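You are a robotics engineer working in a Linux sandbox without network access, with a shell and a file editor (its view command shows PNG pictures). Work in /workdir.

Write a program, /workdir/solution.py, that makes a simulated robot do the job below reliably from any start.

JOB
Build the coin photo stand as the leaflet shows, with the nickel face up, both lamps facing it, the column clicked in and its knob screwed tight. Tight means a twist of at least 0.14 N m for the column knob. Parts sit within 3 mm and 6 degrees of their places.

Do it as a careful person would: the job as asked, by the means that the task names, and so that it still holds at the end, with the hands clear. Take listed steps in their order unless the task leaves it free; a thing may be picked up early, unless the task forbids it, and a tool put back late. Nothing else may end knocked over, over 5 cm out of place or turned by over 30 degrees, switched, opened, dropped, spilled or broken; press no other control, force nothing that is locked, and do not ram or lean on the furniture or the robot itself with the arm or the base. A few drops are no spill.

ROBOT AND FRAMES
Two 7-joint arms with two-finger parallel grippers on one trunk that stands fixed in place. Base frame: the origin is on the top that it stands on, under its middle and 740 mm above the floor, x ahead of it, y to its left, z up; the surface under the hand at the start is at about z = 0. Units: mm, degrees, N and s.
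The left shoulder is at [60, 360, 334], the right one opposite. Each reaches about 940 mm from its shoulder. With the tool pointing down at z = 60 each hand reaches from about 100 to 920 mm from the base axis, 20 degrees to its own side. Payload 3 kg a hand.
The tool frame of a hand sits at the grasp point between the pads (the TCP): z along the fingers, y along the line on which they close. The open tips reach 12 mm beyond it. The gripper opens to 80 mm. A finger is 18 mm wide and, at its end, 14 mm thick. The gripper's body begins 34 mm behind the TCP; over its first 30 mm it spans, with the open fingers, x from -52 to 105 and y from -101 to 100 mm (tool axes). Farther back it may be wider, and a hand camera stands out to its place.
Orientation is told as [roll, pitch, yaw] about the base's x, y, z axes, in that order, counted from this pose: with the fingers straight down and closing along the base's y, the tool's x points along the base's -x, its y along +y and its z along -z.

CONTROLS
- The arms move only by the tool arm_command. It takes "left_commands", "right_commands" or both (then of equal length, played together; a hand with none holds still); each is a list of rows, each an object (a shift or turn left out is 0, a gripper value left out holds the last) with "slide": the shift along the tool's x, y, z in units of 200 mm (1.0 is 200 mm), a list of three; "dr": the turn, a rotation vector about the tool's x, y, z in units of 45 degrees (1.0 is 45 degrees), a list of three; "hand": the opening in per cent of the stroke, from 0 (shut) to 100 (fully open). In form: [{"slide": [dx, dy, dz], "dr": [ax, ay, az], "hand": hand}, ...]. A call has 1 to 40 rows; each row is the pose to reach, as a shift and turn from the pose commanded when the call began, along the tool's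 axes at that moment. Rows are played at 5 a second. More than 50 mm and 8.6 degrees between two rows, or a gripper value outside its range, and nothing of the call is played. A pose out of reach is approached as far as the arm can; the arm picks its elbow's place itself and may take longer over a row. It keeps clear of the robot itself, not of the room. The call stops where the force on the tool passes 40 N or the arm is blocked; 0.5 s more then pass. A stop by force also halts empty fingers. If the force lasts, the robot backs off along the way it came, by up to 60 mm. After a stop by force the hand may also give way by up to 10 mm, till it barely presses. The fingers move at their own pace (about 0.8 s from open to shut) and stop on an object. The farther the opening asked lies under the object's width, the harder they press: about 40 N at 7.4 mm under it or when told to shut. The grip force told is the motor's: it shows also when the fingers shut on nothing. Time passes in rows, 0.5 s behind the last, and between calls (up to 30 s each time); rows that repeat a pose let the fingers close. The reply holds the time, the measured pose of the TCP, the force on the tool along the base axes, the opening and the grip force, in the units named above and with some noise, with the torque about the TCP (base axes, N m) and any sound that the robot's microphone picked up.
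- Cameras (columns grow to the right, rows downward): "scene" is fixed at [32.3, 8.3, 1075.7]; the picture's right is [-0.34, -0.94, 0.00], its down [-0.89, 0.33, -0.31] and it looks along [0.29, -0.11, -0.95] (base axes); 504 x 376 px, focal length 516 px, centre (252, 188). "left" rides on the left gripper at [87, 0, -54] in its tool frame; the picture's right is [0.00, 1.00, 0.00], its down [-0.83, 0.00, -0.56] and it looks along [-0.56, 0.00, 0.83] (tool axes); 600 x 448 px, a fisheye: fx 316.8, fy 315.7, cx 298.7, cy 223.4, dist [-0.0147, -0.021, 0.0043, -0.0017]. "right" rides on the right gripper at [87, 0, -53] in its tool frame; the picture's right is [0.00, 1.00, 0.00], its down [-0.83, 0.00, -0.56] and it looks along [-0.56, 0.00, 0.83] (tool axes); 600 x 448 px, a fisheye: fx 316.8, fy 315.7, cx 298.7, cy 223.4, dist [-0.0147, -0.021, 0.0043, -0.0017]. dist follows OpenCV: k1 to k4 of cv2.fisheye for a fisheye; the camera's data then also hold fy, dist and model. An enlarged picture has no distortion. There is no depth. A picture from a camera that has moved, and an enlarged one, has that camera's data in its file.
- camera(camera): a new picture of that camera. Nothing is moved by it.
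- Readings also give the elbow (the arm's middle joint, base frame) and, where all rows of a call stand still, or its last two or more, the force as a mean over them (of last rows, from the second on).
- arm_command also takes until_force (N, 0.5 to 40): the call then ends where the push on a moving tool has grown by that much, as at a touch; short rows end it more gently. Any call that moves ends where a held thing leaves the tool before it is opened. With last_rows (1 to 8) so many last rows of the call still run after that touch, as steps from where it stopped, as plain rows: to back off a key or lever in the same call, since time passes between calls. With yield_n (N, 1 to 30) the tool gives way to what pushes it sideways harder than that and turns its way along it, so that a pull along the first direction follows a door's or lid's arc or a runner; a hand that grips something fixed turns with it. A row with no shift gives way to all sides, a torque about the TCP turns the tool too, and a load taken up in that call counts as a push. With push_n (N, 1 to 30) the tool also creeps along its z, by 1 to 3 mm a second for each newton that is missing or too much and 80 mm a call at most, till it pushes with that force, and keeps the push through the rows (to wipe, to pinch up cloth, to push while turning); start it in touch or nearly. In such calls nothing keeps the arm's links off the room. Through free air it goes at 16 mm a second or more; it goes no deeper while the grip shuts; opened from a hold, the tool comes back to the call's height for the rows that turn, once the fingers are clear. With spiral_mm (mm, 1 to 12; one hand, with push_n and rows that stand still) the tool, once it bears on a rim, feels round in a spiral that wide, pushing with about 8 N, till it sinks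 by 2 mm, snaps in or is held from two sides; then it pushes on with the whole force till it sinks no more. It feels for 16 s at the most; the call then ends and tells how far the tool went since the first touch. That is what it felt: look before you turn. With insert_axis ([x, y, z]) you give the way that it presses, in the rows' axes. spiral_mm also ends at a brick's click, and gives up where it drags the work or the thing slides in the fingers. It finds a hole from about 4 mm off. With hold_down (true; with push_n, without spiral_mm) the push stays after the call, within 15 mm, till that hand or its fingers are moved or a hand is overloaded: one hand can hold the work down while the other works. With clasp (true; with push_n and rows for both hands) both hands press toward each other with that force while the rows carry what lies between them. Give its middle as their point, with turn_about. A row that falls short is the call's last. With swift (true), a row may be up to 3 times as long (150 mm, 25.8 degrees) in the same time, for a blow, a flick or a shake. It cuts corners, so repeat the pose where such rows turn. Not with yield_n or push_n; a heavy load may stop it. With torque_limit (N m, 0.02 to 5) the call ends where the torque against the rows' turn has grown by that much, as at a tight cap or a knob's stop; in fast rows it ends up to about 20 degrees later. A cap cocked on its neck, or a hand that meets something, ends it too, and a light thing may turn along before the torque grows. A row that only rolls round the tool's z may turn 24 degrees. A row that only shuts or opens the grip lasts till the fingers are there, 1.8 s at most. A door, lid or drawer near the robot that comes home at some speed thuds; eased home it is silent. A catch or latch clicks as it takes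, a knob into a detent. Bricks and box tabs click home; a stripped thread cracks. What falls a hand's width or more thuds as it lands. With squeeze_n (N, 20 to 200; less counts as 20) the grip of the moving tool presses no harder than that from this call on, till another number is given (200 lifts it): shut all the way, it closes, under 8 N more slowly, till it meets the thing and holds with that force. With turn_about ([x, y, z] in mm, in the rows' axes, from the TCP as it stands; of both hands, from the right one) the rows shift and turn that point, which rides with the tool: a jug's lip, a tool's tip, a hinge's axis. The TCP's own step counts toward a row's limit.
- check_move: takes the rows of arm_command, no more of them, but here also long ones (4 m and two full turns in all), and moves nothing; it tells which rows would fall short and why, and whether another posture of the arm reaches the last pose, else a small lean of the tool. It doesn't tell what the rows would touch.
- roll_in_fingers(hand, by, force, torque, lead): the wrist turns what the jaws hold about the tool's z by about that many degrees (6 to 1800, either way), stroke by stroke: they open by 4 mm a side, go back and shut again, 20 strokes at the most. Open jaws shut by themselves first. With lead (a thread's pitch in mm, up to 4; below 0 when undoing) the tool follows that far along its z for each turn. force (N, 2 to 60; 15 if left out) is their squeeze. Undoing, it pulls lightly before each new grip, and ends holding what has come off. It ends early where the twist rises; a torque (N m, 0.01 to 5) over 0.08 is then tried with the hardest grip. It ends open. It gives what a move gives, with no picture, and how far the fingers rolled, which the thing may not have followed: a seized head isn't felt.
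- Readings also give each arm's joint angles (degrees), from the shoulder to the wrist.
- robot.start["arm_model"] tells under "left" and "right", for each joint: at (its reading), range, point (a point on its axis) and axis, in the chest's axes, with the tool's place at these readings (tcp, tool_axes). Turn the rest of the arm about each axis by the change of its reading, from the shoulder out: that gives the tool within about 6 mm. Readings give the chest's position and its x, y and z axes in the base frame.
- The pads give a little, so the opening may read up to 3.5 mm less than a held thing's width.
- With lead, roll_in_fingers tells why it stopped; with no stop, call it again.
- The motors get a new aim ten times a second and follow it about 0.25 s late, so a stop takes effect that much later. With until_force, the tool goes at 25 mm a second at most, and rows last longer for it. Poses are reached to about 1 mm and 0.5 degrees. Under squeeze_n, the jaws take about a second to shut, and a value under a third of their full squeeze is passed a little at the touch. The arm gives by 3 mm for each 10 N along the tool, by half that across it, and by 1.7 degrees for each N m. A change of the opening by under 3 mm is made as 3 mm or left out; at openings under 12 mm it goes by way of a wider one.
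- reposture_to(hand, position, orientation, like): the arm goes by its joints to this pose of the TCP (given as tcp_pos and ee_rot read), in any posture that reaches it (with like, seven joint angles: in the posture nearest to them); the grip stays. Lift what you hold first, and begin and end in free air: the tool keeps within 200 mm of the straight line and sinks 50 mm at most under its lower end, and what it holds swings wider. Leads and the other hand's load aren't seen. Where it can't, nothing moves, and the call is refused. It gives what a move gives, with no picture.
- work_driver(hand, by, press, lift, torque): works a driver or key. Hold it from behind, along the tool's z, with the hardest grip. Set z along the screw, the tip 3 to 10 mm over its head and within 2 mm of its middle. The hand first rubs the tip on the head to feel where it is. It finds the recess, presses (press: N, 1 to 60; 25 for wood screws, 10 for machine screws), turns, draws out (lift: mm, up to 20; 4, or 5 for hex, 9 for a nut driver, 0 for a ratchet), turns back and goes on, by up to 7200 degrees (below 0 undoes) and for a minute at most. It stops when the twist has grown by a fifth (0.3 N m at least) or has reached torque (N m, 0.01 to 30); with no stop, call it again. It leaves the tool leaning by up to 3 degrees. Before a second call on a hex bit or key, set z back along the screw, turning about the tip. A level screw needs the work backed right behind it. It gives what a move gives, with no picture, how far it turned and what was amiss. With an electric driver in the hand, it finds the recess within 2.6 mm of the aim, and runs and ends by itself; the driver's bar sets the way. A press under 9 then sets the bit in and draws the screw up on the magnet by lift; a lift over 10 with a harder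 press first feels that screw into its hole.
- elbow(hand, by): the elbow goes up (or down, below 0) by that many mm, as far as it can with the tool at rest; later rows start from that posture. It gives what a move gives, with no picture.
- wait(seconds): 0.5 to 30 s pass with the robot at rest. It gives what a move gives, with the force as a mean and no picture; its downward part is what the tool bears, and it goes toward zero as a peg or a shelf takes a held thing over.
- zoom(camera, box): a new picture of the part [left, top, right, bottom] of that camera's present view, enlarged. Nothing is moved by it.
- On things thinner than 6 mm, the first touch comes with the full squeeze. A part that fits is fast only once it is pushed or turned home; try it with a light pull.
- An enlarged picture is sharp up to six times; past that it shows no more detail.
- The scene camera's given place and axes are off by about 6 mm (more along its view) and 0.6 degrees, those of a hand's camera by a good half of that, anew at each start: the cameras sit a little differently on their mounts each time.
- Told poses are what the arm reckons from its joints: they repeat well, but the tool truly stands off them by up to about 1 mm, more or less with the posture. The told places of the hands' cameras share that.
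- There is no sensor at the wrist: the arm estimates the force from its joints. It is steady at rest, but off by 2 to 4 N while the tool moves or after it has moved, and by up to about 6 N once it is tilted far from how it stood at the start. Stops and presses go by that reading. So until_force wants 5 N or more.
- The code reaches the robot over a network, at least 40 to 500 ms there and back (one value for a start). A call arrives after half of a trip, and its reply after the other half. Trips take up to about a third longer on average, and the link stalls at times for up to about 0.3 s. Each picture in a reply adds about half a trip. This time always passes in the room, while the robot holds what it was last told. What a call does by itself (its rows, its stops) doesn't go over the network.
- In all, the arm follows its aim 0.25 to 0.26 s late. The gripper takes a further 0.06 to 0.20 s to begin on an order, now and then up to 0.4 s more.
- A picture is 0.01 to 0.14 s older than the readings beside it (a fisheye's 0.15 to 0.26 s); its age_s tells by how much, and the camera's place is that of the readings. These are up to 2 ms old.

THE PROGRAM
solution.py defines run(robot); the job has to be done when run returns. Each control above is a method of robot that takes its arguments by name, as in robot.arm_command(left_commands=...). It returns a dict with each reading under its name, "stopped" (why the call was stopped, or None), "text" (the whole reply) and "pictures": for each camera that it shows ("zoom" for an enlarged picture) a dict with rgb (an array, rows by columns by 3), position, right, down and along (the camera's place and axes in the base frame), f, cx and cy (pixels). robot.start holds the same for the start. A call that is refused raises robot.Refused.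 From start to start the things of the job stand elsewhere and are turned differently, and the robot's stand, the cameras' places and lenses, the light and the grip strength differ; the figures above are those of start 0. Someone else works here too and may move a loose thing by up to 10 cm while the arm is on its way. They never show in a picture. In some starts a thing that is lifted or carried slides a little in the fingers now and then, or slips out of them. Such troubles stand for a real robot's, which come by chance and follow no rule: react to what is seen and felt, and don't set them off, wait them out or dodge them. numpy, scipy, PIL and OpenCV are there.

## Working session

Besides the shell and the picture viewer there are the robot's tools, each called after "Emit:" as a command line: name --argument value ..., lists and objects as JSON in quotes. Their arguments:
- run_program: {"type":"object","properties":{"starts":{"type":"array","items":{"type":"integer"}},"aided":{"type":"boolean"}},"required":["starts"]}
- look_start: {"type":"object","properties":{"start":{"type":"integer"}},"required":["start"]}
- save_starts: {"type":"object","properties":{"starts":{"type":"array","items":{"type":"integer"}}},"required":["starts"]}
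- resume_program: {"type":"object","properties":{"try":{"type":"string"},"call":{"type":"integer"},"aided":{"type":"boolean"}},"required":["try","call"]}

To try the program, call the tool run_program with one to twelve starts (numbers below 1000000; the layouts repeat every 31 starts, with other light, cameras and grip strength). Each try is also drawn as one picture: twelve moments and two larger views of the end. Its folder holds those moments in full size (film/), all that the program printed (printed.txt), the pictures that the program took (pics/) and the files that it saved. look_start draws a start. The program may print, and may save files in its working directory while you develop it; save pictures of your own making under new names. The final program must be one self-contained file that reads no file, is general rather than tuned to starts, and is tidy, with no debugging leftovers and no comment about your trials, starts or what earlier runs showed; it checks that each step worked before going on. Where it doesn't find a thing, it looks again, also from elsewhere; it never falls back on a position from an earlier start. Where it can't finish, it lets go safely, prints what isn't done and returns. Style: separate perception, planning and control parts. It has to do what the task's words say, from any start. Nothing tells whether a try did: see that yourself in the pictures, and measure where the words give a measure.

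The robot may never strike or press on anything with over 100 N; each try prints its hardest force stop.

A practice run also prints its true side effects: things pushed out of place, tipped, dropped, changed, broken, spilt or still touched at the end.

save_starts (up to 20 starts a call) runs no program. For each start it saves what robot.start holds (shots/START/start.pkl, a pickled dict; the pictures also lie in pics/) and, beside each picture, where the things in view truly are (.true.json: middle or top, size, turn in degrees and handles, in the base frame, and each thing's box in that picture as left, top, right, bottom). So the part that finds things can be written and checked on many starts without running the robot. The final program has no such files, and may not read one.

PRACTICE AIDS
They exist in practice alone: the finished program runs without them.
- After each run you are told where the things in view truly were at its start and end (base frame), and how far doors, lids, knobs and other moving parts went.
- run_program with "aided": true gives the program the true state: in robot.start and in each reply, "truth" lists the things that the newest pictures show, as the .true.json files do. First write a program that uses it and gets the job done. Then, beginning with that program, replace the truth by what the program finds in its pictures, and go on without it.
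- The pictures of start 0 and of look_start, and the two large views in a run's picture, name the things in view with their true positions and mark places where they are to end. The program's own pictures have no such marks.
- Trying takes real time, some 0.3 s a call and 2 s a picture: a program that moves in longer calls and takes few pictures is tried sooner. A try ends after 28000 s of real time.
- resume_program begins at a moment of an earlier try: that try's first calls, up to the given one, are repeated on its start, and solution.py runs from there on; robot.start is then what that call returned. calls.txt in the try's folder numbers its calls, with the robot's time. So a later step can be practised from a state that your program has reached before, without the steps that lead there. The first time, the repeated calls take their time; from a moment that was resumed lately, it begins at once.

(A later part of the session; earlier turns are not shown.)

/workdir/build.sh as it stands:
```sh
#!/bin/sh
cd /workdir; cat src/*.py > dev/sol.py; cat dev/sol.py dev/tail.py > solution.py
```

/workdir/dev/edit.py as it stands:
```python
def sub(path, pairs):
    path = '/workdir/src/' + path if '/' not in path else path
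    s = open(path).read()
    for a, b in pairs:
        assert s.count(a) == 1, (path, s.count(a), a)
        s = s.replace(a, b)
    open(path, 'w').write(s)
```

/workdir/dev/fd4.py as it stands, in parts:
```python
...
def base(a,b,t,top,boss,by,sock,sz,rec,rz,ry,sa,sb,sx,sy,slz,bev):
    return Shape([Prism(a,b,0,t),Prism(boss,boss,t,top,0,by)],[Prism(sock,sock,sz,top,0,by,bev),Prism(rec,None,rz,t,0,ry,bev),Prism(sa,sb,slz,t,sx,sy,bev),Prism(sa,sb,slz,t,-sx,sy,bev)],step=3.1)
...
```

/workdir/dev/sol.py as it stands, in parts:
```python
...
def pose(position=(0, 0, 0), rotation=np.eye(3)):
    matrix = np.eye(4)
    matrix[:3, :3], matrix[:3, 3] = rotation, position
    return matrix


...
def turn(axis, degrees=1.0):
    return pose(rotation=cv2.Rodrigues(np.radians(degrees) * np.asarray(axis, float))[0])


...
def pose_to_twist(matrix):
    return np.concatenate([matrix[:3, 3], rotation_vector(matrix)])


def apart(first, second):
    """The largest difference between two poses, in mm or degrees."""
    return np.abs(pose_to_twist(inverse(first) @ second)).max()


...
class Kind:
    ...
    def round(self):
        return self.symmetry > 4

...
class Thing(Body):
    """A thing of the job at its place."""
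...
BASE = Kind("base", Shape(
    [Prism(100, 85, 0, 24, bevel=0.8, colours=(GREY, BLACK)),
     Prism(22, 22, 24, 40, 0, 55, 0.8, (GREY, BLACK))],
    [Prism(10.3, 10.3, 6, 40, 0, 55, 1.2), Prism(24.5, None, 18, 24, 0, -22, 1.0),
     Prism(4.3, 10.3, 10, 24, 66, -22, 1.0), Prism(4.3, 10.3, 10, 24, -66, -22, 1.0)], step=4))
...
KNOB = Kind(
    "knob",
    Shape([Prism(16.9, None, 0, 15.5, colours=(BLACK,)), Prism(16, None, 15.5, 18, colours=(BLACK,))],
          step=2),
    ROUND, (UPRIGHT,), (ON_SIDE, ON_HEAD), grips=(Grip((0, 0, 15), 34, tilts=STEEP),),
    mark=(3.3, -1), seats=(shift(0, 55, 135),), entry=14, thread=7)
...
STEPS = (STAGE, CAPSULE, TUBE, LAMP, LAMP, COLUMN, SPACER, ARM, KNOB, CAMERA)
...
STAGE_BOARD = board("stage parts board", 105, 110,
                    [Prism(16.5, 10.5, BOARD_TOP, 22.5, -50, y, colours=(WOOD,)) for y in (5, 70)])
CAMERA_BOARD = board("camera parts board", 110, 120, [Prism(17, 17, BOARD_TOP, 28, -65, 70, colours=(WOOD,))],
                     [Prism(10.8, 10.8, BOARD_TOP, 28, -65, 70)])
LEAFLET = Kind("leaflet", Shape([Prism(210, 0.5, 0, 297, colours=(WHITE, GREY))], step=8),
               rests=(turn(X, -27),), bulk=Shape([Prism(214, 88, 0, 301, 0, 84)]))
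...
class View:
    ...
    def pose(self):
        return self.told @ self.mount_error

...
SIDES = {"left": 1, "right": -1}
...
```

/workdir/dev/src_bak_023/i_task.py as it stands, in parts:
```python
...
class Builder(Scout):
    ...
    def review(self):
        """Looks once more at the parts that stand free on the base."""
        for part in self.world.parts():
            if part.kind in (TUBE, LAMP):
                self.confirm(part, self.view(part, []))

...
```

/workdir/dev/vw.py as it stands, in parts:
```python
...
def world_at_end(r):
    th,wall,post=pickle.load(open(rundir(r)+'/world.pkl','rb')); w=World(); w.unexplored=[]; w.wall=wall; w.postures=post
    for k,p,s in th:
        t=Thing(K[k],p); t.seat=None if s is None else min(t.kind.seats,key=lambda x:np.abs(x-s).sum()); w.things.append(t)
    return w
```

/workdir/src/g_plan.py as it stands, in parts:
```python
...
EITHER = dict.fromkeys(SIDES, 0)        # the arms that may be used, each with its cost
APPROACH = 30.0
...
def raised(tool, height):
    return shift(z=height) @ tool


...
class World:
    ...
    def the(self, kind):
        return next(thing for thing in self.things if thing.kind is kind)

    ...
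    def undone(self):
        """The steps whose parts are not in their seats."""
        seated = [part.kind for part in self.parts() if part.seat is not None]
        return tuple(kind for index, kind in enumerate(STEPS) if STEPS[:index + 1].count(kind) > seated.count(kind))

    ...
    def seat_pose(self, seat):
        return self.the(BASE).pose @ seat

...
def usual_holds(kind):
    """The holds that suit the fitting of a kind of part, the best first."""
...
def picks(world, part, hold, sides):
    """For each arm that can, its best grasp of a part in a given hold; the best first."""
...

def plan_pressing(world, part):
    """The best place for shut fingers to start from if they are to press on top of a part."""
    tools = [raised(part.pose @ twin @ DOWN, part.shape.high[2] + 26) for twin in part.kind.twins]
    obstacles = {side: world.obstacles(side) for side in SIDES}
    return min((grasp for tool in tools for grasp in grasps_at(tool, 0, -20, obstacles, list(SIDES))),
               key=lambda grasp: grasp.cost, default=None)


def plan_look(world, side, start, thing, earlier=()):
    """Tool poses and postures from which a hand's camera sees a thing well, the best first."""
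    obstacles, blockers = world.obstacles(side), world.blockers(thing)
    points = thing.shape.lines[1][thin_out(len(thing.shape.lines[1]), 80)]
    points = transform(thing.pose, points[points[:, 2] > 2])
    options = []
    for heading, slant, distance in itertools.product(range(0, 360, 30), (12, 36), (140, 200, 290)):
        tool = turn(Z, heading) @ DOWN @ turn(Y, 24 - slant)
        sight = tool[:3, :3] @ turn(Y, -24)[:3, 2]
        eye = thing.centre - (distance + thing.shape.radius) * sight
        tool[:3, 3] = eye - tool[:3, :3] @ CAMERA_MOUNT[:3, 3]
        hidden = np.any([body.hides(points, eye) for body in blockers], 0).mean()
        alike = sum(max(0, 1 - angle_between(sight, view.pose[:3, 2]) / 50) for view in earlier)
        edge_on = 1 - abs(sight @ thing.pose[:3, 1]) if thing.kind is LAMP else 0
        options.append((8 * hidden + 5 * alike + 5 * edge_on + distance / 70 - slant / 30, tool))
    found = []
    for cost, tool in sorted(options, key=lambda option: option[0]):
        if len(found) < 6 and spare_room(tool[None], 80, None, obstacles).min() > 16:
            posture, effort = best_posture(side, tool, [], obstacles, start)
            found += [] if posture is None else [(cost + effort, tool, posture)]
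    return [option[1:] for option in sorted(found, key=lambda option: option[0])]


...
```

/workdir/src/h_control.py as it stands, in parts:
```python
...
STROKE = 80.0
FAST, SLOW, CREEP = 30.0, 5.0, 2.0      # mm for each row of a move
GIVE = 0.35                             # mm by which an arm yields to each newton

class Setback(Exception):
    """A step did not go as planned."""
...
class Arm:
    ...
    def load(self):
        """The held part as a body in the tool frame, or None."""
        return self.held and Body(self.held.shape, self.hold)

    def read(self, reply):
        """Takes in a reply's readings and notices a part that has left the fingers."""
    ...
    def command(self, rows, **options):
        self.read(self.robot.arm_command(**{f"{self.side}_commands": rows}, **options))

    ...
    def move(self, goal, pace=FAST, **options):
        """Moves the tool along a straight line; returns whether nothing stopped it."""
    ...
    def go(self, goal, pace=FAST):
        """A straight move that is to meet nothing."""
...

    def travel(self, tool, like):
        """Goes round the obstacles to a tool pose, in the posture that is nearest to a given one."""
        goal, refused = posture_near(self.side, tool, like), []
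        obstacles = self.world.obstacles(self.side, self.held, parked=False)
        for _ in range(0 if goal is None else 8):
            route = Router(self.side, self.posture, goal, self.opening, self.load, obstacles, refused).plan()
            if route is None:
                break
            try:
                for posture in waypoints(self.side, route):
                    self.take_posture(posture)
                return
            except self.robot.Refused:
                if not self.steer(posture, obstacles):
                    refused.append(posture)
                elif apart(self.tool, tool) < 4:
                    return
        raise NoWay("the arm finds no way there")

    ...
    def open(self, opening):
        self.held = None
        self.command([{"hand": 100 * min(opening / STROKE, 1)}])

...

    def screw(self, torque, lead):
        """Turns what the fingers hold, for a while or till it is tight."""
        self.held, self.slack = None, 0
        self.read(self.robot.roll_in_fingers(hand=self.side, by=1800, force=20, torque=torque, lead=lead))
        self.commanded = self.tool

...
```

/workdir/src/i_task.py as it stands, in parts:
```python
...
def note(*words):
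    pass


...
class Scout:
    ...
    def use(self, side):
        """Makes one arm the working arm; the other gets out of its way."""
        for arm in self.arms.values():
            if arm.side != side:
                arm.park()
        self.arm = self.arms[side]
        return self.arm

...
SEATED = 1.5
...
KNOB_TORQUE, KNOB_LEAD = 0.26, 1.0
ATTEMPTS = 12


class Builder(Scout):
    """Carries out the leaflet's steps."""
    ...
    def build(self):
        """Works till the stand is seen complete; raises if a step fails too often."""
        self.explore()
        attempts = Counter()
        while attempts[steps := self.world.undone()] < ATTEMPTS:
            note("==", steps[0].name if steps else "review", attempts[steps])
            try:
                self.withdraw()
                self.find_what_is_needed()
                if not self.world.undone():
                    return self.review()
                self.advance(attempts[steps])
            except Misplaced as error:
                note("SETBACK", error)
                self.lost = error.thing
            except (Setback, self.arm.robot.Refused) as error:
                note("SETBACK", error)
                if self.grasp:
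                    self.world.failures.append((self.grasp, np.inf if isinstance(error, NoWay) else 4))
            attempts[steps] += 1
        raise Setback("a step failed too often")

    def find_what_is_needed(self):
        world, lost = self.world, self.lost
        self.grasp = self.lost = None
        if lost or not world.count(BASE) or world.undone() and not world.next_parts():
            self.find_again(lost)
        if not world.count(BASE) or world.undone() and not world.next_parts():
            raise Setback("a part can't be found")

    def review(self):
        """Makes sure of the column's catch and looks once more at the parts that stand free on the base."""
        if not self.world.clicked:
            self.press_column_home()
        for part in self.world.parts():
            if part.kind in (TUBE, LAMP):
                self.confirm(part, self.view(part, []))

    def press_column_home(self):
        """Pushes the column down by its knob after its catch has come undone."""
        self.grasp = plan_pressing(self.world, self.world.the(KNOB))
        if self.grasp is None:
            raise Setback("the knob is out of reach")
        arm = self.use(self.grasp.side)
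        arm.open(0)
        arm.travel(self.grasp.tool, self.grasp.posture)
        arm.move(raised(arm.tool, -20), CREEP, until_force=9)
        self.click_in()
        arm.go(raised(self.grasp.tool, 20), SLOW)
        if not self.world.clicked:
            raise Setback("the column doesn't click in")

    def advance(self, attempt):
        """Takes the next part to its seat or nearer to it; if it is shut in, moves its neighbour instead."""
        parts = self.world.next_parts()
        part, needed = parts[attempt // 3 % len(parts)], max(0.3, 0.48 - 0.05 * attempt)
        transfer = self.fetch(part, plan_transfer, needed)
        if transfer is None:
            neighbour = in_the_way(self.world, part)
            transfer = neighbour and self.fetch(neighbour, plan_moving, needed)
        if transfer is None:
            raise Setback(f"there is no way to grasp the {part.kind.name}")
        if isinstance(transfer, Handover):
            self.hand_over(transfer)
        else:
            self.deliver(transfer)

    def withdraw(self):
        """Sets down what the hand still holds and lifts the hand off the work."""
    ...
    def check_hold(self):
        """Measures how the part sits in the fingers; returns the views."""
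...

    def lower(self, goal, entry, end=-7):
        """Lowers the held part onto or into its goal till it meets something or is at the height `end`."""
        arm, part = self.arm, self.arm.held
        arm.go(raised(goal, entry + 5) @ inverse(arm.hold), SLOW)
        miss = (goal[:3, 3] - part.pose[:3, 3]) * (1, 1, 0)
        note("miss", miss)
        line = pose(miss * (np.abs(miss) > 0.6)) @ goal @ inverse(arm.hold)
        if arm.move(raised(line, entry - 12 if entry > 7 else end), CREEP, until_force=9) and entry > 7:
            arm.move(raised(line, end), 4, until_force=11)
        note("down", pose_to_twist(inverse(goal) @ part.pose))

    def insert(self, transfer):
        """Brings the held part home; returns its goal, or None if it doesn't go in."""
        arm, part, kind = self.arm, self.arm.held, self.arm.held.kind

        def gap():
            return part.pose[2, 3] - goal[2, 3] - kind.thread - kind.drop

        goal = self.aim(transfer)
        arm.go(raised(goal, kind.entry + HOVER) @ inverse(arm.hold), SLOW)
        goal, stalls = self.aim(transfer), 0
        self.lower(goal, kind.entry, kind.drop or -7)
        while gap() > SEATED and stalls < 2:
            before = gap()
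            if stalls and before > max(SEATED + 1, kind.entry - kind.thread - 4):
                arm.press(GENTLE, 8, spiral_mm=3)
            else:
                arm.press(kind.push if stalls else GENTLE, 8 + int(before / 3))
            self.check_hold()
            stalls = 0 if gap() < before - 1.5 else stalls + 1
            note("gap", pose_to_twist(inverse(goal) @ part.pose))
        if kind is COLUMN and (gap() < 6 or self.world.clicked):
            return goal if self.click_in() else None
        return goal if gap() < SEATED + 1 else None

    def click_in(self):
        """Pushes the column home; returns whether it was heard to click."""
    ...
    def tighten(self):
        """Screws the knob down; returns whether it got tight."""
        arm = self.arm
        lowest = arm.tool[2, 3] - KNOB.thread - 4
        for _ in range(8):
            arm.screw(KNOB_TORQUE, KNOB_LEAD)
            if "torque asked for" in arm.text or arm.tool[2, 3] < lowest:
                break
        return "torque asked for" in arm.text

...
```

View /workdir/dev/m.png

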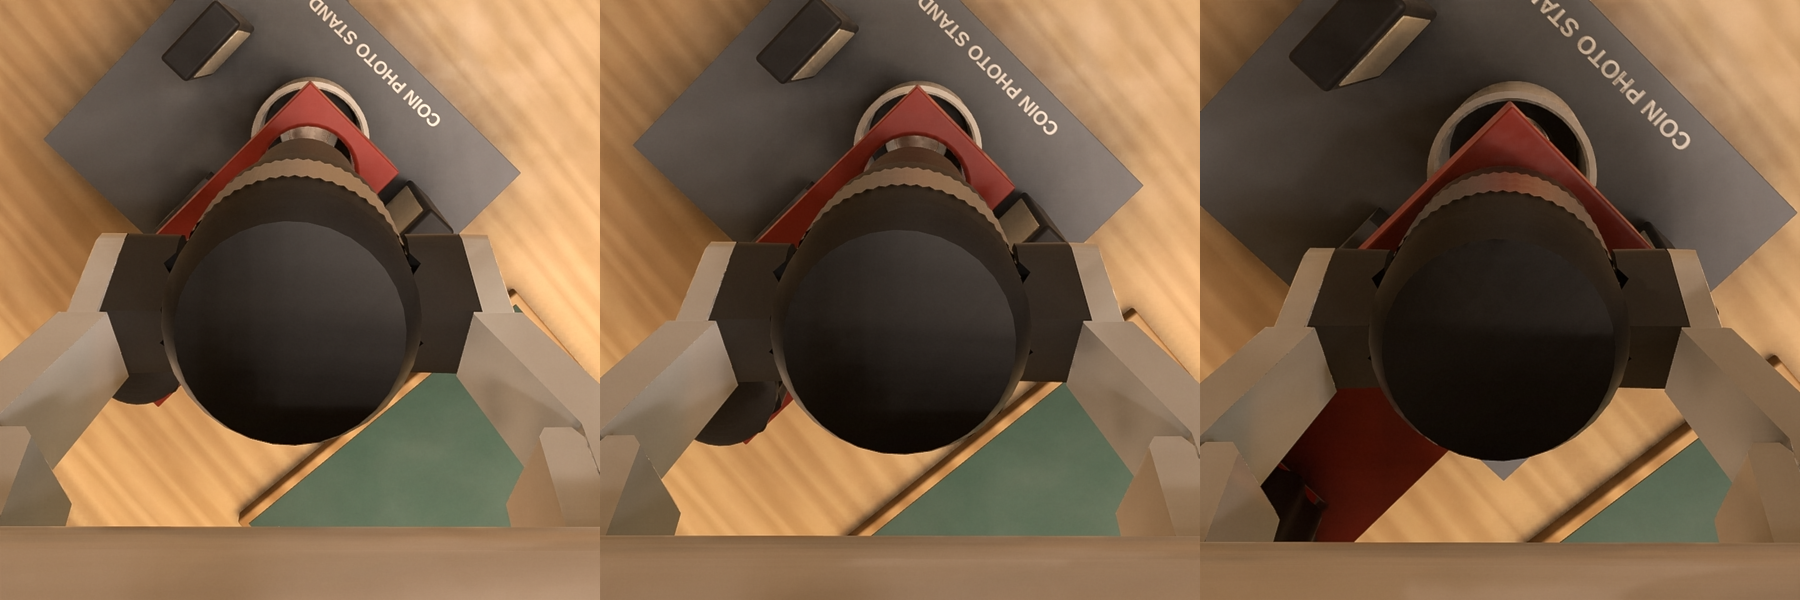

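```bash
cd /workdir/dev && python3 - <<'E'
from edit import sub
sub('h_control.py', [
("""FAST, SLOW, CREEP = 30.0, 5.0, 2.0      # mm for each row of a move""",
 """FAST, SLOW, CREEP, FEEL = 30.0, 5.0, 2.0, 0.5       # mm for each row of a move"""),
("""GIVE = 0.35                             # mm by which an arm yields to each newton""",
 """GIVE = 0.35                                         # mm by which an arm yields to each newton"""),
("""    def travel(self, tool, like):""",
 """    def feel(self, goal):
        \"\"\"A straight move with next to no force; returns False if it is stopped twice at one place.\"\"\"
        stop = None
        while not self.move(goal, FEEL, until_force=5):
            if stop is not None and apart(self.tool, stop) < 0.7:
                return False
            stop = self.tool
        return True

    def travel(self, tool, like):"""),
("""    def screw(self, torque, lead):
        \"\"\"Turns what the fingers hold, for a while or till it is tight.\"\"\"
        self.held, self.slack = None, 0
        self.read(self.robot.roll_in_fingers(hand=self.side, by=1800, force=20, torque=torque, lead=lead))""",
"""    def screw(self, angle, torque, lead):
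        \"\"\"Turns what lies between the fingers by about an angle, for a while or till it is tight.\"\"\"
        self.held, self.slack = None, 0
        self.read(self.robot.roll_in_fingers(hand=self.side, by=angle, force=20, torque=torque, lead=lead))"""),
])
sub('i_task.py', [
("""ATTEMPTS = 12
""","""NUDGES = [0 * X, *(1.1 * turn(Z, heading)[:3, 0] for heading in (0, 180, 60, 240, 120, 300))]
ATTEMPTS = 12
"""),
("""                self.withdraw()
                self.find_what_is_needed()
""","""                self.withdraw()
                if KNOB not in steps and not self.world.clicked:
                    self.refasten_column()
                self.find_what_is_needed()
"""),
("""        \"\"\"Makes sure of the column's catch and looks once more at the parts that stand free on the base.\"\"\"
        if not self.world.clicked:
            self.press_column_home()
""","""        \"\"\"Looks once more at the parts that stand free on the base.\"\"\"
"""),
("""    def lower(self, goal, entry, end=-7):
        \"\"\"Lowers the held part onto or into its goal till it meets something or is at the height `end`.\"\"\"
        arm, part = self.arm, self.arm.held
        arm.go(raised(goal, entry + 5) @ inverse(arm.hold), SLOW)
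        miss = (goal[:3, 3] - part.pose[:3, 3]) * (1, 1, 0)
        note("miss", miss)
        line = pose(miss * (np.abs(miss) > 0.6)) @ goal @ inverse(arm.hold)
        if arm.move(raised(line, entry - 12 if entry > 7 else end), CREEP, until_force=9) and entry > 7:
            arm.move(raised(line, end), 4, until_force=11)
        note("down", pose_to_twist(inverse(goal) @ part.pose))
""","""    def line_up(self, goal, height):
        \"\"\"Brings the held part to a height over its goal; returns the tool's pose that would bring it home.\"\"\"
        arm, part = self.arm, self.arm.held
        arm.go(raised(goal, height) @ inverse(arm.hold), SLOW)
        miss = (goal[:3, 3] - part.pose[:3, 3]) * (1, 1, 0)
        note("miss", miss)
        return pose(miss * (np.abs(miss) > 0.6)) @ goal @ inverse(arm.hold)

    def lower(self, goal, entry):
        \"\"\"Lowers the held part onto or into its goal till it meets something.\"\"\"
        arm, home = self.arm, self.line_up(goal, entry + 5)
        if arm.move(raised(home, entry - 12 if entry > 7 else -7), CREEP, until_force=9) and entry > 7:
            arm.move(raised(home, -7), 4, until_force=11)
        note("down", pose_to_twist(inverse(goal) @ arm.held.pose))

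    def ease_in(self, goal):
        \"\"\"Feels for the way home without a push; returns whether the held part got there.\"\"\"
        arm, part, kind = self.arm, self.arm.held, self.arm.held.kind
        for nudge in NUDGES:
            if not arm.feel(raised(self.line_up(pose(nudge) @ goal, kind.entry + 4), kind.drop)):
                self.check_hold()
            note("down", pose_to_twist(inverse(goal) @ part.pose))
            if part.pose[2, 3] - goal[2, 3] < kind.drop + SEATED:
                return True
        return False
"""),
("""            return part.pose[2, 3] - goal[2, 3] - kind.thread - kind.drop
""","""            return part.pose[2, 3] - goal[2, 3] - kind.thread
"""),
("""        self.lower(goal, kind.entry, kind.drop or -7)
""","""        if kind.drop:
            return goal if self.ease_in(goal) else None
        self.lower(goal, kind.entry)
"""),
("arm.screw(KNOB_TORQUE, KNOB_LEAD)","arm.screw(1800, KNOB_TORQUE, KNOB_LEAD)"),
])
s=open('/workdir/src/i_task.py').read()
a=s.index('    def press_column_home'); b=s.index('    def advance')
s=s[:a]+'''    def refasten_column(self):
        """Takes the column by its knob and clicks it in again after its catch has come undone."""
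        knob, hold = self.world.the(KNOB), usual_holds(KNOB)[0]
        self.grasp = pick = next(iter(picks(self.world, knob, hold, EITHER)), None)
        if pick is None:
            raise Setback("the knob is out of reach")
        arm = self.use(pick.side)
        arm.open(pick.opening)
        arm.travel(raised(pick.tool, APPROACH), pick.posture)
        arm.move(raised(pick.tool, 1.5), SLOW, until_force=10)
        if LOOSEN:
            arm.screw(-LOOSEN, 1, -KNOB_LEAD)
        arm.command([{"hand": 0}] * 4, squeeze_n=KNOB.squeeze)
        self.click_in()
        tight = self.tighten()
        arm.go(raised(arm.tool, APPROACH), SLOW)
        if not self.world.clicked or not tight:
            raise Setback("the column doesn't click in")

'''+s[b:]
open('/workdir/src/i_task.py','w').write(s)
s=open('/workdir/src/g_plan.py').read()
a=s.index('def plan_pressing'); b=s.index('def plan_look')
open('/workdir/src/g_plan.py','w').write(s[:a]+s[b:])
E
cat > resume.py <<'E'
# resume.py RUN CALL 'python body using self, w' [HELD side]: appends to solution.py the state of that moment
from vw import *
r,call,body=sys.argv[1],int(sys.argv[2]),sys.argv[3]
P=[e for e in load(r) if e[0]<=call+8]; e=P[-1]; wall=world_at_end(r).wall
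err={h:[x for x in P if x[1]==h][-1][6].tolist() for h in SIDES}
code=f'''
def _setup(self):
    w=self.world; w.wall={float(wall)}; w.unexplored=[]; w.clicked=True
    K={{k.name:k for k in (*STEPS,BASE,LEAFLET,STAGE_BOARD,CAMERA_BOARD)}}
    for k,p,s in {[(k,np.round(p,6).tolist(),s) for k,p,s in e[5]]}:
        t=Thing(K[k],np.array(p)); t.pose[:3,:3]=Rotation.from_matrix(t.pose[:3,:3]).as_matrix(); w.things.append(t)
        if s: t.seat=min(t.kind.seats,key=lambda x:np.abs(w.seat_pose(x)-t.pose)[:3,3].sum())
    for h,m in {err}.items(): self.arms[h].mount_error[:]=m
    self.arm=self.arms["{e[1]}"]
    {body}
Builder.explore=_setup
'''
os.system('cd /workdir && ./build.sh'); open('/workdir/solution.py','a').write(code)
E
export OMP_NUM_THREADS=1; cd .. && ./build.sh && cd dev && grep -E "^(57[0-9]) " ../runs/029_start41/log.txt | cut -c1-100; python3 resume.py 029_start41 570 'global LOOSEN, ATTEMPTS; LOOSEN=0; ATTEMPTS=2; w.clicked=False' && tail -5 ../solution.py | cut -c1-200
```

```text
570 t973 arm_ r commands=1 [ 252.6 -160.5  210.6] [-0. 27. 49.] w 52.5 g 0.1 F [-1.1  1.9 -2.1] M [-
572 camera
574 t978 repo r  [ 274.3 -148.9  250.8] [ 19.   2. 130.] q [39,-26,6,155,2,70,-87] w 52.5 g 0.0 F [ 
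575 t981 repo r  [ 291.6 -141.1  292.5] [   0.  -12. -150.] q [46,-31,-3,153,1,70,-168] w 52.5 g 0.1
577 camera
579 t986 repo r  [ 248.7 -158.   344.4] [   3.   -9. -106.] q [85,-53,-28,155,-26,85,-180] w 52.5 g 
        if s: t.seat=min(t.kind.seats,key=lambda x:np.abs(w.seat_pose(x)-t.pose)[:3,3].sum())
    for h,m in {'left': [[0.9999726337978553, -0.006051178664373824, -0.004256159319338669, -0.43650617620767884], [0.006059153635527484, 0.9999799070785256, 0.0018633562311058467, 0.5554589093402906]
    self.arm=self.arms["right"]
    global LOOSEN, ATTEMPTS; LOOSEN=0; ATTEMPTS=2; w.clicked=False
Builder.explore=_setup
```

Emit:
resume_program --try "029_start41" --call 570

```text
start 41: the program ran to its end; ended at 1055 s after 32 calls; force stops 2, the hardest at 45 N; side effects: none; picture: runs/032_start41/film.png
truly, at the start (base frame, mm): photo stand base middle [273.0, -163.0, 20.0], turned -85.0 degrees; coin stage middle [246.0, 70.0, 18.0], turned -54.0 degrees; nickel capsule middle [320.0, 230.0, 5.0], turned -79.0 degrees; diffuser tube middle [347.0, 33.0, 28.0], turned 79.0 degrees; plug-in lamp middle [208.0, 196.0, 36.0], turned -10.0 degrees; plug-in lamp middle [506.0, 140.0, 8.0], turned -109.0 degrees; height spacer middle [504.0, -442.0, 16.0], turned 0.0 degrees; camera arm middle [321.0, -426.0, 18.0], turned 11.0 degrees; macro camera middle [354.0, -534.0, 49.0], turned 122.0 degrees; square column middle [388.0, -377.0, 80.0], turned -79.0 degrees; column knob middle [225.0, -525.0, 18.0], turned -96.0 degrees; photo stand leaflet middle [624.0, -150.0, 133.0], turned -94.0 degrees; camera parts board middle [332.0, -455.0, 14.0], turned -79.0 degrees; stage parts board middle [335.0, 95.0, 11.0], turned -90.0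 degrees
truly, at the end (base frame, mm): photo stand base middle [273.0, -163.0, 20.0], turned -86.0 degrees; coin stage middle [250.0, -164.0, 28.0], turned 71.0 degrees; nickel capsule middle [250.0, -164.0, 39.0], turned -60.0 degrees; diffuser tube middle [250.0, -165.0, 44.0], turned 114.0 degrees; plug-in lamp middle [256.0, -230.0, 46.0], turned -175.0 degrees; plug-in lamp middle [246.0, -99.0, 46.0], turned 4.0 degrees; height spacer middle [328.0, -159.0, 78.0], turned 96.0 degrees; camera arm middle [287.0, -163.0, 124.0], turned -84.0 degrees; macro camera middle [28.0, -185.0, 20.0], turned -95.0 degrees; column knob middle [327.0, -159.0, 147.0], turned -119.0 degrees
Stopped: a step failed too often. Not done: the last check.
```

```bash
cd /workdir; ls; ls dev runs; cat runs/032_start41/log.txt | cut -c1-260 | tail -120
```

```text
build.sh
dev
pics
runs
shots
solution.py
src
start0
dev:
bound.pkl
cache.py
cal.pkl
cam0.py
common.py
cs.pkl
cs.py
det.py
edit.py
ev.sh
exp1.py
fd2.py
fd3.py
fd4.py
fd5.py
fitdims.py
grid.py
kin.py
l.py
lg.sh
lib0.py
m.png
m1.py
m2.png
mem.py
mont.py
o1.txt
o2.txt
ov.py
ov0.png
ov1.png
pl.py
pl_a.txt
pl_b.txt
pr.py
pr2.py
probe1.py
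resume.py
sb.sh
show.py
sol.py
solution_backup.py
src_bak_022
src_bak_023
src_bak_024
src_bak_029
t1.py
t10.py
t11.py
t12.py
t13.py
t14.py
t15.py
t16.py
t17.py
t18.py
t19.py
t2.py
t20.py
t21.py
t22.py
t23.py
t3.py
t4.py
t5.py
t6.py
t7.py
t7b.py
t8.py
t9.pkl
t9.py
tail.py
vw.py
why.py
world0.pkl
world1.pkl
world10.pkl
world12.pkl
world13.pkl
world2.pkl
world3.pkl
world4.pkl
world5.pkl
world6.pkl
world8.pkl
world9.pkl

runs:
002_start1
003_start15
004_start15
005_start15
006_start15
006_start3
007_start15
007_start3
008_start0
008_start1
008_start10
008_start12
008_start13
008_start2
008_start3
008_start4
008_start5
008_start6
008_start8
008_start9
009_start10
010_start8
011_start8
012_start8
013_start8
014_start8
015_start8
016_start1
016_start2
016_start3
016_start8
017_start10
017_start11
017_start12
017_start5
017_start7
017_start9
018_start8
019_start8
020_start0
020_start1
020_start11
020_start13
020_start14
020_start15
020_start2
020_start3
020_start4
020_start5
020_start6
020_start9
021_start11
021_start14
021_start4
021_start5
021_start6
021_start9
022_start0
023_start0
023_start11
023_start14
023_start4
023_start5
023_start6
024_start1
024_start14
024_start2
024_start4
024_start5
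024_start6
025_start11
025_start6
025_start8
026_start0
026_start13
026_start15
026_start3
026_start6
026_start9
027_start6
028_start6
029_start35
029_start38
029_start39
029_start41
029_start42
029_start43
030_start41
031_start41
032_start41
   # == review 0
1 t974 repo r  [ 252.6 -159.8  383.6] [-0. 27. 49.] q [32,-33,12,140,2,100,-8] w 52.5 g 0.0 F [ 1.3 -0.2 -2. ] M [-0.07  0.16  0.  ] dq1  
2 t976 repo r  [ 345.5 -231.2  512.8] [ 4. 13. 49.] q [16,-34,6,122,1,105,-27] w 52.5 g 0.0 F [-1.2  1.6 -0.3] M [-0.21 -0.12  0.16] dq0  
3 t977 repo r  [ 367.1 -360.4  641.7] [-0. -0. 45.] q [1,-35,0,105,0,110,-45] w 52.5 g 0.1 F [ 0.5  1.5 -0.9] M [-0.12  0.16 -0.05] dq1  
4 t978 arm_ l commands=1 [366.6 360.7 641.9] [ -0.   0. -45.] w 47.2 g 0.1 F [-1.7 -1.8 -0.7] M [ 0.24 -0.17  0.2 ]   
5 t980 repo l  [226.9 187.7 518.4] [  4.  -0. -96.] q [19,-61,14,137,11,99,-67] w 47.2 g 0.0 F [-1.4 -2.4 -0.9] M [ 0.35 -0.08  0.18] dq1  
6 t982 repo l  [354.7  20.1 416.5] [   2.    2. -134.] q [35,-21,13,128,3,71,-88] w 47.2 g 0.0 F [-3.6 -1.7  1.1] M [ 0.12 -0.33  0.19] dq0  
7 t984 repo l  [ 327.4 -159.   180.3] [   0.   -0. -175.] q [48,18,15,120,-6,43,-108] w 47.2 g 0.1 F [-1.1 -0.9  2.2] M [ 0.1  -0.12  0.17] dq3  
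8 t986 arm_ l commands=6 il_force=10 [ 327.3 -158.8  151.2] [   0.   -0. -175.] w 47.2 g 0.1 F [-2.  -2.6  0.1] M [ 0.4  -0.06  0.06]   
9 t988 arm_ l commands=4 queeze_n=40.0 [ 327.4 -158.7  151.1] [   0.   -0. -175.] w 33.3 g 29.0 F [-2.  -2.4  0.3] M [ 0.39 -0.06  0.05]   
10 t990 arm_ l commands=8 push_n=30 [ 329.5 -160.4  147.3] [  -0.    0. -175.] w 33.3 g 29.0 F [-3.   7.6 30.7] M [0.41 0.25 0.42]   
11 t992 arm_ l commands=8 push_n=30 [ 329.5 -160.4  147.3] [   0.    0. -175.] w 33.3 g 29.1 F [-3.6  7.4 32.3] M [0.65 0.22 0.49]   
12 t995 arm_ l commands=10 il_force=36.0 [ 329.7 -160.2  147.6] [   0.    0. -175.] w 33.3 g 29.0 F [-2.4 -0.8  3.3] M [ 0.29 -0.09 -0.04]  STOP stops so far: 1, the hardest at 45 N stopped in row 10 (left hand): the force on the tool passed its limit at 45 N 
14 t1009 roll l by=1800 force=20 torque=0.26 lead=1.0 [ 329.8 -159.2  148. ] [ -0.   0. 178.] w 51.5 g 0.1 F [-1.2 -0.8  1.2] M [0.24 0.01 0.16]  STOP stops so far: 1, the hardest at 45 N fingers rolled: 2.0 strokes: 2 stopped: the twist at the wrist rose to t
15 t1011 arm_ l commands=6 [ 329.6 -159.4  178.7] [ -0.   0. 178.] w 51.5 g 0.1 F [-0.2 -0.8 -0.8] M [ 0.16 -0.09  0.12]   stops so far: 1, the hardest at 45 N
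   # SETBACK the column doesn't click in
   # == review 1
16 t1012 arm_ l commands=1 [ 329.7 -159.4  178.5] [ -0.   0. 178.] w 47.5 g 0.1 F [-0.3 -1.  -0.9] M [ 0.17 -0.09  0.12]   stops so far: 1, the hardest at 45 N
17 t1016 repo l  [ 329.8 -159.4  208.4] [  0.   0. -88.] q [49,15,14,118,-6,47,-22] w 47.5 g 0.1 F [-1.6 -3.1  2.2] M [ 0.36 -0.1   0.  ] dq2  stops so far: 1, the hardest at 45 N
18 t1019 repo l  [ 326.9 -159.   240.2] [ 0. -0.  5.] q [51,12,12,117,-4,51,70] w 47.5 g 0.0 F [-1.6 -2.  -0.8] M [ 0.49 -0.13  0.1 ] dq2  stops so far: 1, the hardest at 45 N
19 t1020 repo l  [ 327.6 -158.8  180.4] [ 0. -0.  5.] q [51,18,12,119,-6,43,71] w 47.5 g 0.1 F [-2.3 -1.7  1.9] M [ 0.18 -0.12  0.18] dq0  stops so far: 1, the hardest at 45 N
20 t1022 arm_ l commands=6 il_force=10 [ 326.8 -159.2  151.3] [ 0. -0.  5.] w 47.5 g 0.2 F [-1.  -0.1  1.9] M [ 0.2  -0.21  0.1 ]   stops so far: 1, the hardest at 45 N
21 t1024 arm_ l commands=4 queeze_n=40.0 [ 327.1 -159.2  151.5] [0. 0. 5.] w 33.3 g 28.6 F [-1.8 -2.6  2.7] M [0.28 0.07 0.03]   stops so far: 1, the hardest at 45 N
22 t1026 arm_ l commands=8 push_n=30 [ 329.2 -160.4  147.3] [ 0. -0.  5.] w 33.3 g 28.9 F [-1.9  2.4 30.4] M [0.79 0.27 0.24]   stops so far: 1, the hardest at 45 N
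23 t1028 arm_ l commands=8 push_n=30 [ 329.2 -160.4  147.2] [ 0. -0.  5.] w 33.3 g 29.3 F [-1.9  2.4 30.5] M [0.78 0.27 0.26]   stops so far: 1, the hardest at 45 N
24 t1031 arm_ l commands=10 il_force=36.0 [ 329.4 -160.8  148. ] [ 0. -0.  5.] w 33.3 g 28.9 F [-2.2  0.9  3.4] M [ 0.34 -0.08  0.03]  STOP stops so far: 2, the hardest at 45 N stopped in row 10 (left hand): the force on the tool passed its limit at 45 N (the 
26 t1044 roll l by=1800 force=20 torque=0.26 lead=1.0 [ 329.  -160.5  147.9] [ 0. -0. -3.] w 51.8 g 0.1 F [ 0.  -1.3  1.1] M [0.22 0.09 0.02]  STOP stops so far: 2, the hardest at 45 N fingers rolled: 2.0 strokes: 2 stopped: the twist at the wrist rose to the 
27 t1046 arm_ l commands=7 [ 329.5 -159.9  177.6] [ 0. -0. -3.] w 51.8 g 0.0 F [ 0.2 -1.3 -0.6] M [0.31 0.01 0.05]   stops so far: 2, the hardest at 45 N
   # SETBACK the column doesn't click in
   # FAILED Traceback (most recent call last):
  File "solution.py", line 2418, in run
    builder.build()
    ~~~~~~~~~~~~~^^
  File "solution.py", line 2131, in build
    raise Setback("a step failed too often")
<run_path>.Setback: a step failed too often

28 t1048 repo l  [480.7  29.1 209. ] [10.  4. -0.] q [35,12,4,121,-8,57,44] w 51.8 g 0.1 F [-2.2 -1.8  1.1] M [ 0.22 -0.12  0.01] dq4  stops so far: 2, the hardest at 45 N
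29 t1049 repo l  [526.4 243.6 249.2] [14. 14.  4.] q [22,4,-5,124,-8,70,23] w 51.8 g 0.0 F [-1.3 -4.9 -1.8] M [ 0.72  0.01 -0.23] dq7  stops so far: 2, the hardest at 45 N
30 t1051 repo l  [475.9 430.1 286. ] [ 8. 27.  8.] q [10,-2,-16,125,-8,84,3] w 51.8 g 0.1 F [-2.  -2.4  1.9] M [ 0.39 -0.22  0.05] dq10  stops so far: 2, the hardest at 45 N
31 t1053 repo l  [339.6 558.4 485.2] [-32.  16.  -1.] q [6,-24,-41,114,5,114,-24] w 51.8 g 0.1 F [ 1.4 -2.5  0.1] M [ 0.35 -0.04 -0.21] dq2  stops so far: 2, the hardest at 45 N
32 t1055 repo l  [367.4 358.4 642. ] [  0.  -0. -45.] q [1,-35,0,105,0,110,-45] w 51.8 g 0.1 F [-0.5 -0.3  0.3] M [ 0.15  0.24 -0.11] dq1  stops so far: 2, the hardest at 45 N
   # real time 125.64 cpu 2.28
```

```bash
cd /workdir; wc -l src/*.py; cat src/h_control.py
```

```text
   260 src/a_geometry.py
   187 src/b_shapes.py
   206 src/c_view.py
   183 src/d_detect.py
   182 src/e_track.py
    93 src/f_kin.py
   613 src/g_plan.py
   202 src/h_control.py
   501 src/i_task.py
  2427 total


# ======================================================================================
# Control: one arm
# ======================================================================================

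STROKE = 80.0
FAST, SLOW, CREEP, FEEL = 30.0, 5.0, 2.0, 0.5       # mm for each row of a move
GIVE = 0.35                                         # mm by which an arm yields to each newton


class Setback(Exception):
    """A step did not go as planned."""


class NoWay(Setback):
    """An arm can't get to a place."""


class Misplaced(Setback):
    """A thing is not where it was."""

    def __init__(self, thing):
        super().__init__(f"the {thing.kind.name} is not where it was")
        self.thing = thing


class Arm:
    """An arm with its gripper and its camera."""

    def __init__(self, robot, side, world):
        self.robot, self.side, self.world = robot, side, world
        self.mount_error = np.eye(4)
        self.held = self.hold = self.width = None       # the part in the fingers, its pose there, its width
        self.commanded = np.eye(4)
        self.slack = 0.0        # how far a push has left the robot's own aim under the commanded pose
        self.read(robot.start)

    @property
    def load(self):
        """The held part as a body in the tool frame, or None."""
        return self.held and Body(self.held.shape, self.hold)

    def read(self, reply):
        """Takes in a reply's readings and notices a part that has left the fingers."""
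        def value(name):
            return np.array(reply[f"{self.side}_{name}"], float)

        rotation = Rotation.from_euler("xyz", value("ee_rot"), degrees=True).as_matrix()
        self.tool = pose(value("tcp_pos"), rotation) @ DOWN
        self.opening, self.force = float(value("gripper_width")), value("force")
        self.stopped, self.text = reply["stopped"], reply["text"]
        self.world.postures[self.side] = self.posture = value("joint angles")
        sounds = " ".join(line for line in self.text.splitlines() if line.startswith("heard"))
        if "snap" in sounds or "pop" in sounds:
            self.world.clicked = sounds.rfind("snap") > sounds.rfind("pop")
        if apart(self.commanded, self.tool) > 2:
            self.commanded = self.tool
        if self.held:
            part, self.held.pose = self.held, self.tool @ self.hold
            if self.opening < self.width - 6:
                self.held = None
                raise Misplaced(part)

    def command(self, rows, **options):
        self.read(self.robot.arm_command(**{f"{self.side}_commands": rows}, **options))

    def rest(self, seconds):
        self.read(self.robot.wait(seconds=seconds))

    def rows_for(self, tools):
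        steps = [pose_to_twist(inverse(raised(self.commanded, -self.slack)) @ tool) for tool in tools]
        return [{"slide": list(step[:3] / 200), "dr": list(step[3:] / 45)} for step in steps]

    def follow(self, tools, **options):
        """Moves the tool through poses that lie close together; returns whether nothing stopped it."""
        rows = self.rows_for(tools)
        self.commanded, self.slack = tools[-1], 0
        self.command(rows, **options)
        return not self.stopped

    def move(self, goal, pace=FAST, **options):
        """Moves the tool along a straight line; returns whether nothing stopped it."""
        start = self.commanded
        twist = pose_to_twist(inverse(start) @ goal)
        count = int(max(length(twist[:3]) / pace, length(twist[3:]) / min(pace, 6))) + 1
        line = [start @ twist_to_pose(twist * (index + 1) / count) for index in range(count)]
        if all(self.follow(line[first:first + 40], **options) for first in range(0, count, 40)):
            return True
        done = (inverse(start) @ self.tool)[:3, 3] @ twist[:3] / (twist[:3] @ twist[:3] + 1e-9)
        self.commanded = start @ twist_to_pose(twist * np.clip(done, 0, 1))
        self.rest(0.5)
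        return False

    def go(self, goal, pace=FAST):
        """A straight move that is to meet nothing."""
        for _ in range(3):
            if not self.move(goal, pace):
                raise Setback("the hand met something")
            if apart(self.tool, goal) < 3:
                return
        raise NoWay("the arm falls short")

    def feel(self, goal):
        """A straight move with next to no force; returns False if it is stopped twice at one place."""
        stop = None
        while not self.move(goal, FEEL, until_force=5):
            if stop is not None and apart(self.tool, stop) < 0.7:
                return False
            stop = self.tool
        return True

    def travel(self, tool, like):
        """Goes round the obstacles to a tool pose, in the posture that is nearest to a given one."""
        goal, refused = posture_near(self.side, tool, like), []
        obstacles = self.world.obstacles(self.side, self.held, parked=False)
        for _ in range(0 if goal is None else 8):
            route = Router(self.side, self.posture, goal, self.opening, self.load, obstacles, refused).plan()
            if route is None:
                break
            try:
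                for posture in waypoints(self.side, route):
                    self.take_posture(posture)
                return
            except self.robot.Refused:
                if not self.steer(posture, obstacles):
                    refused.append(posture)
                elif apart(self.tool, tool) < 4:
                    return
        raise NoWay("the arm finds no way there")

    def steer(self, posture, obstacles):
        """Leads only the tool along the way to a posture; returns whether it got there."""
        tools = tool_path(self.side, self.posture, posture)
        verdict = self.robot.check_move(**{f"{self.side}_commands": self.rows_for(tools[::-2][::-1])})
        if "fall short" in verdict["text"]:
            return False
        room = min(15, arm_room(self.side, self.posture, obstacles)[0] - 5)
        for some in (tools[first:first + 4] for first in range(0, len(tools), 4)):
            if not self.follow(some):
                raise Setback("the arm met something")
            if apart(self.tool, some[-1]) > 4 or arm_room(self.side, self.posture, obstacles)[0] < room:
                return False
        return True

    def take_posture(self, posture):
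        tool = forward(self.side, posture)[0][0]
        angles = Rotation.from_matrix((tool @ DOWN)[:3, :3]).as_euler("xyz", degrees=True)
        reply = self.robot.reposture_to(hand=self.side, position=list(tool[:3, 3]), orientation=list(angles),
                                        like=list(posture))
        self.commanded, self.slack = tool, 0
        self.read(reply)
        if self.stopped:
            self.rest(1)
            raise Setback("the arm met something")

    def park(self):
        if np.abs(self.posture - PARKED).max() > 8:
            self.travel(forward(self.side, PARKED)[0][0], PARKED)

    def rise(self, height):
        """Lifts the hand to a height, if it is lower and can get there."""
        if self.tool[2, 3] < height - 5:
            with suppress(NoWay):
                self.travel(raised(self.tool, height - self.tool[2, 3]), self.posture)

    def open(self, opening):
        self.held = None
        self.command([{"hand": 100 * min(opening / STROKE, 1)}])

    def take(self, part, width, place):
        """Shuts the fingers on a part, which that brings to a given pose."""
        self.command([{"hand": 0}] * 4, squeeze_n=part.kind.squeeze)
        if not -4.5 < self.opening - width < 2.5:
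            raise Setback(f"the fingers did not close on the {part.kind.name}")
        self.held, self.hold, self.width, part.pose = part, inverse(self.tool) @ place, self.opening, place

    def press(self, force, rows, **options):
        """Pushes straight down."""
        self.command([{}] * min(rows, 40), push_n=force, insert_axis=list(-self.tool[2, :3]), **options)
        self.commanded, self.slack = self.tool, GIVE * max(0, self.force[2])

    def screw(self, angle, torque, lead):
        """Turns what lies between the fingers by about an angle, for a while or till it is tight."""
        self.held, self.slack = None, 0
        self.read(self.robot.roll_in_fingers(hand=self.side, by=angle, force=20, torque=torque, lead=lead))
        self.commanded = self.tool

    def look(self, *details):
        """A wide view, and an enlarged one of each detail, which is a point and a radius."""
        self.rest(0.5)
        hand = [Body(fingers(self.opening), self.tool), Body(PALM, self.tool)]
        wide = View(self.robot.camera(camera=self.side)["pictures"][self.side], self.mount_error, hand)
        views = [wide]
        for point, radius in details:
            middle = wide.project(point)
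            half = max(30, radius * wide.focal[0] / length(point - wide.pose[:3, 3]))
            corners = np.clip([middle - half, middle + half], 0, wide.size)
            if np.all(corners[1] - corners[0] > 30):
                reply = self.robot.zoom(camera=self.side, box=[int(value) for value in corners.flat])
                views.append(View(reply["pictures"]["zoom"], self.mount_error, hand))
        return views
```

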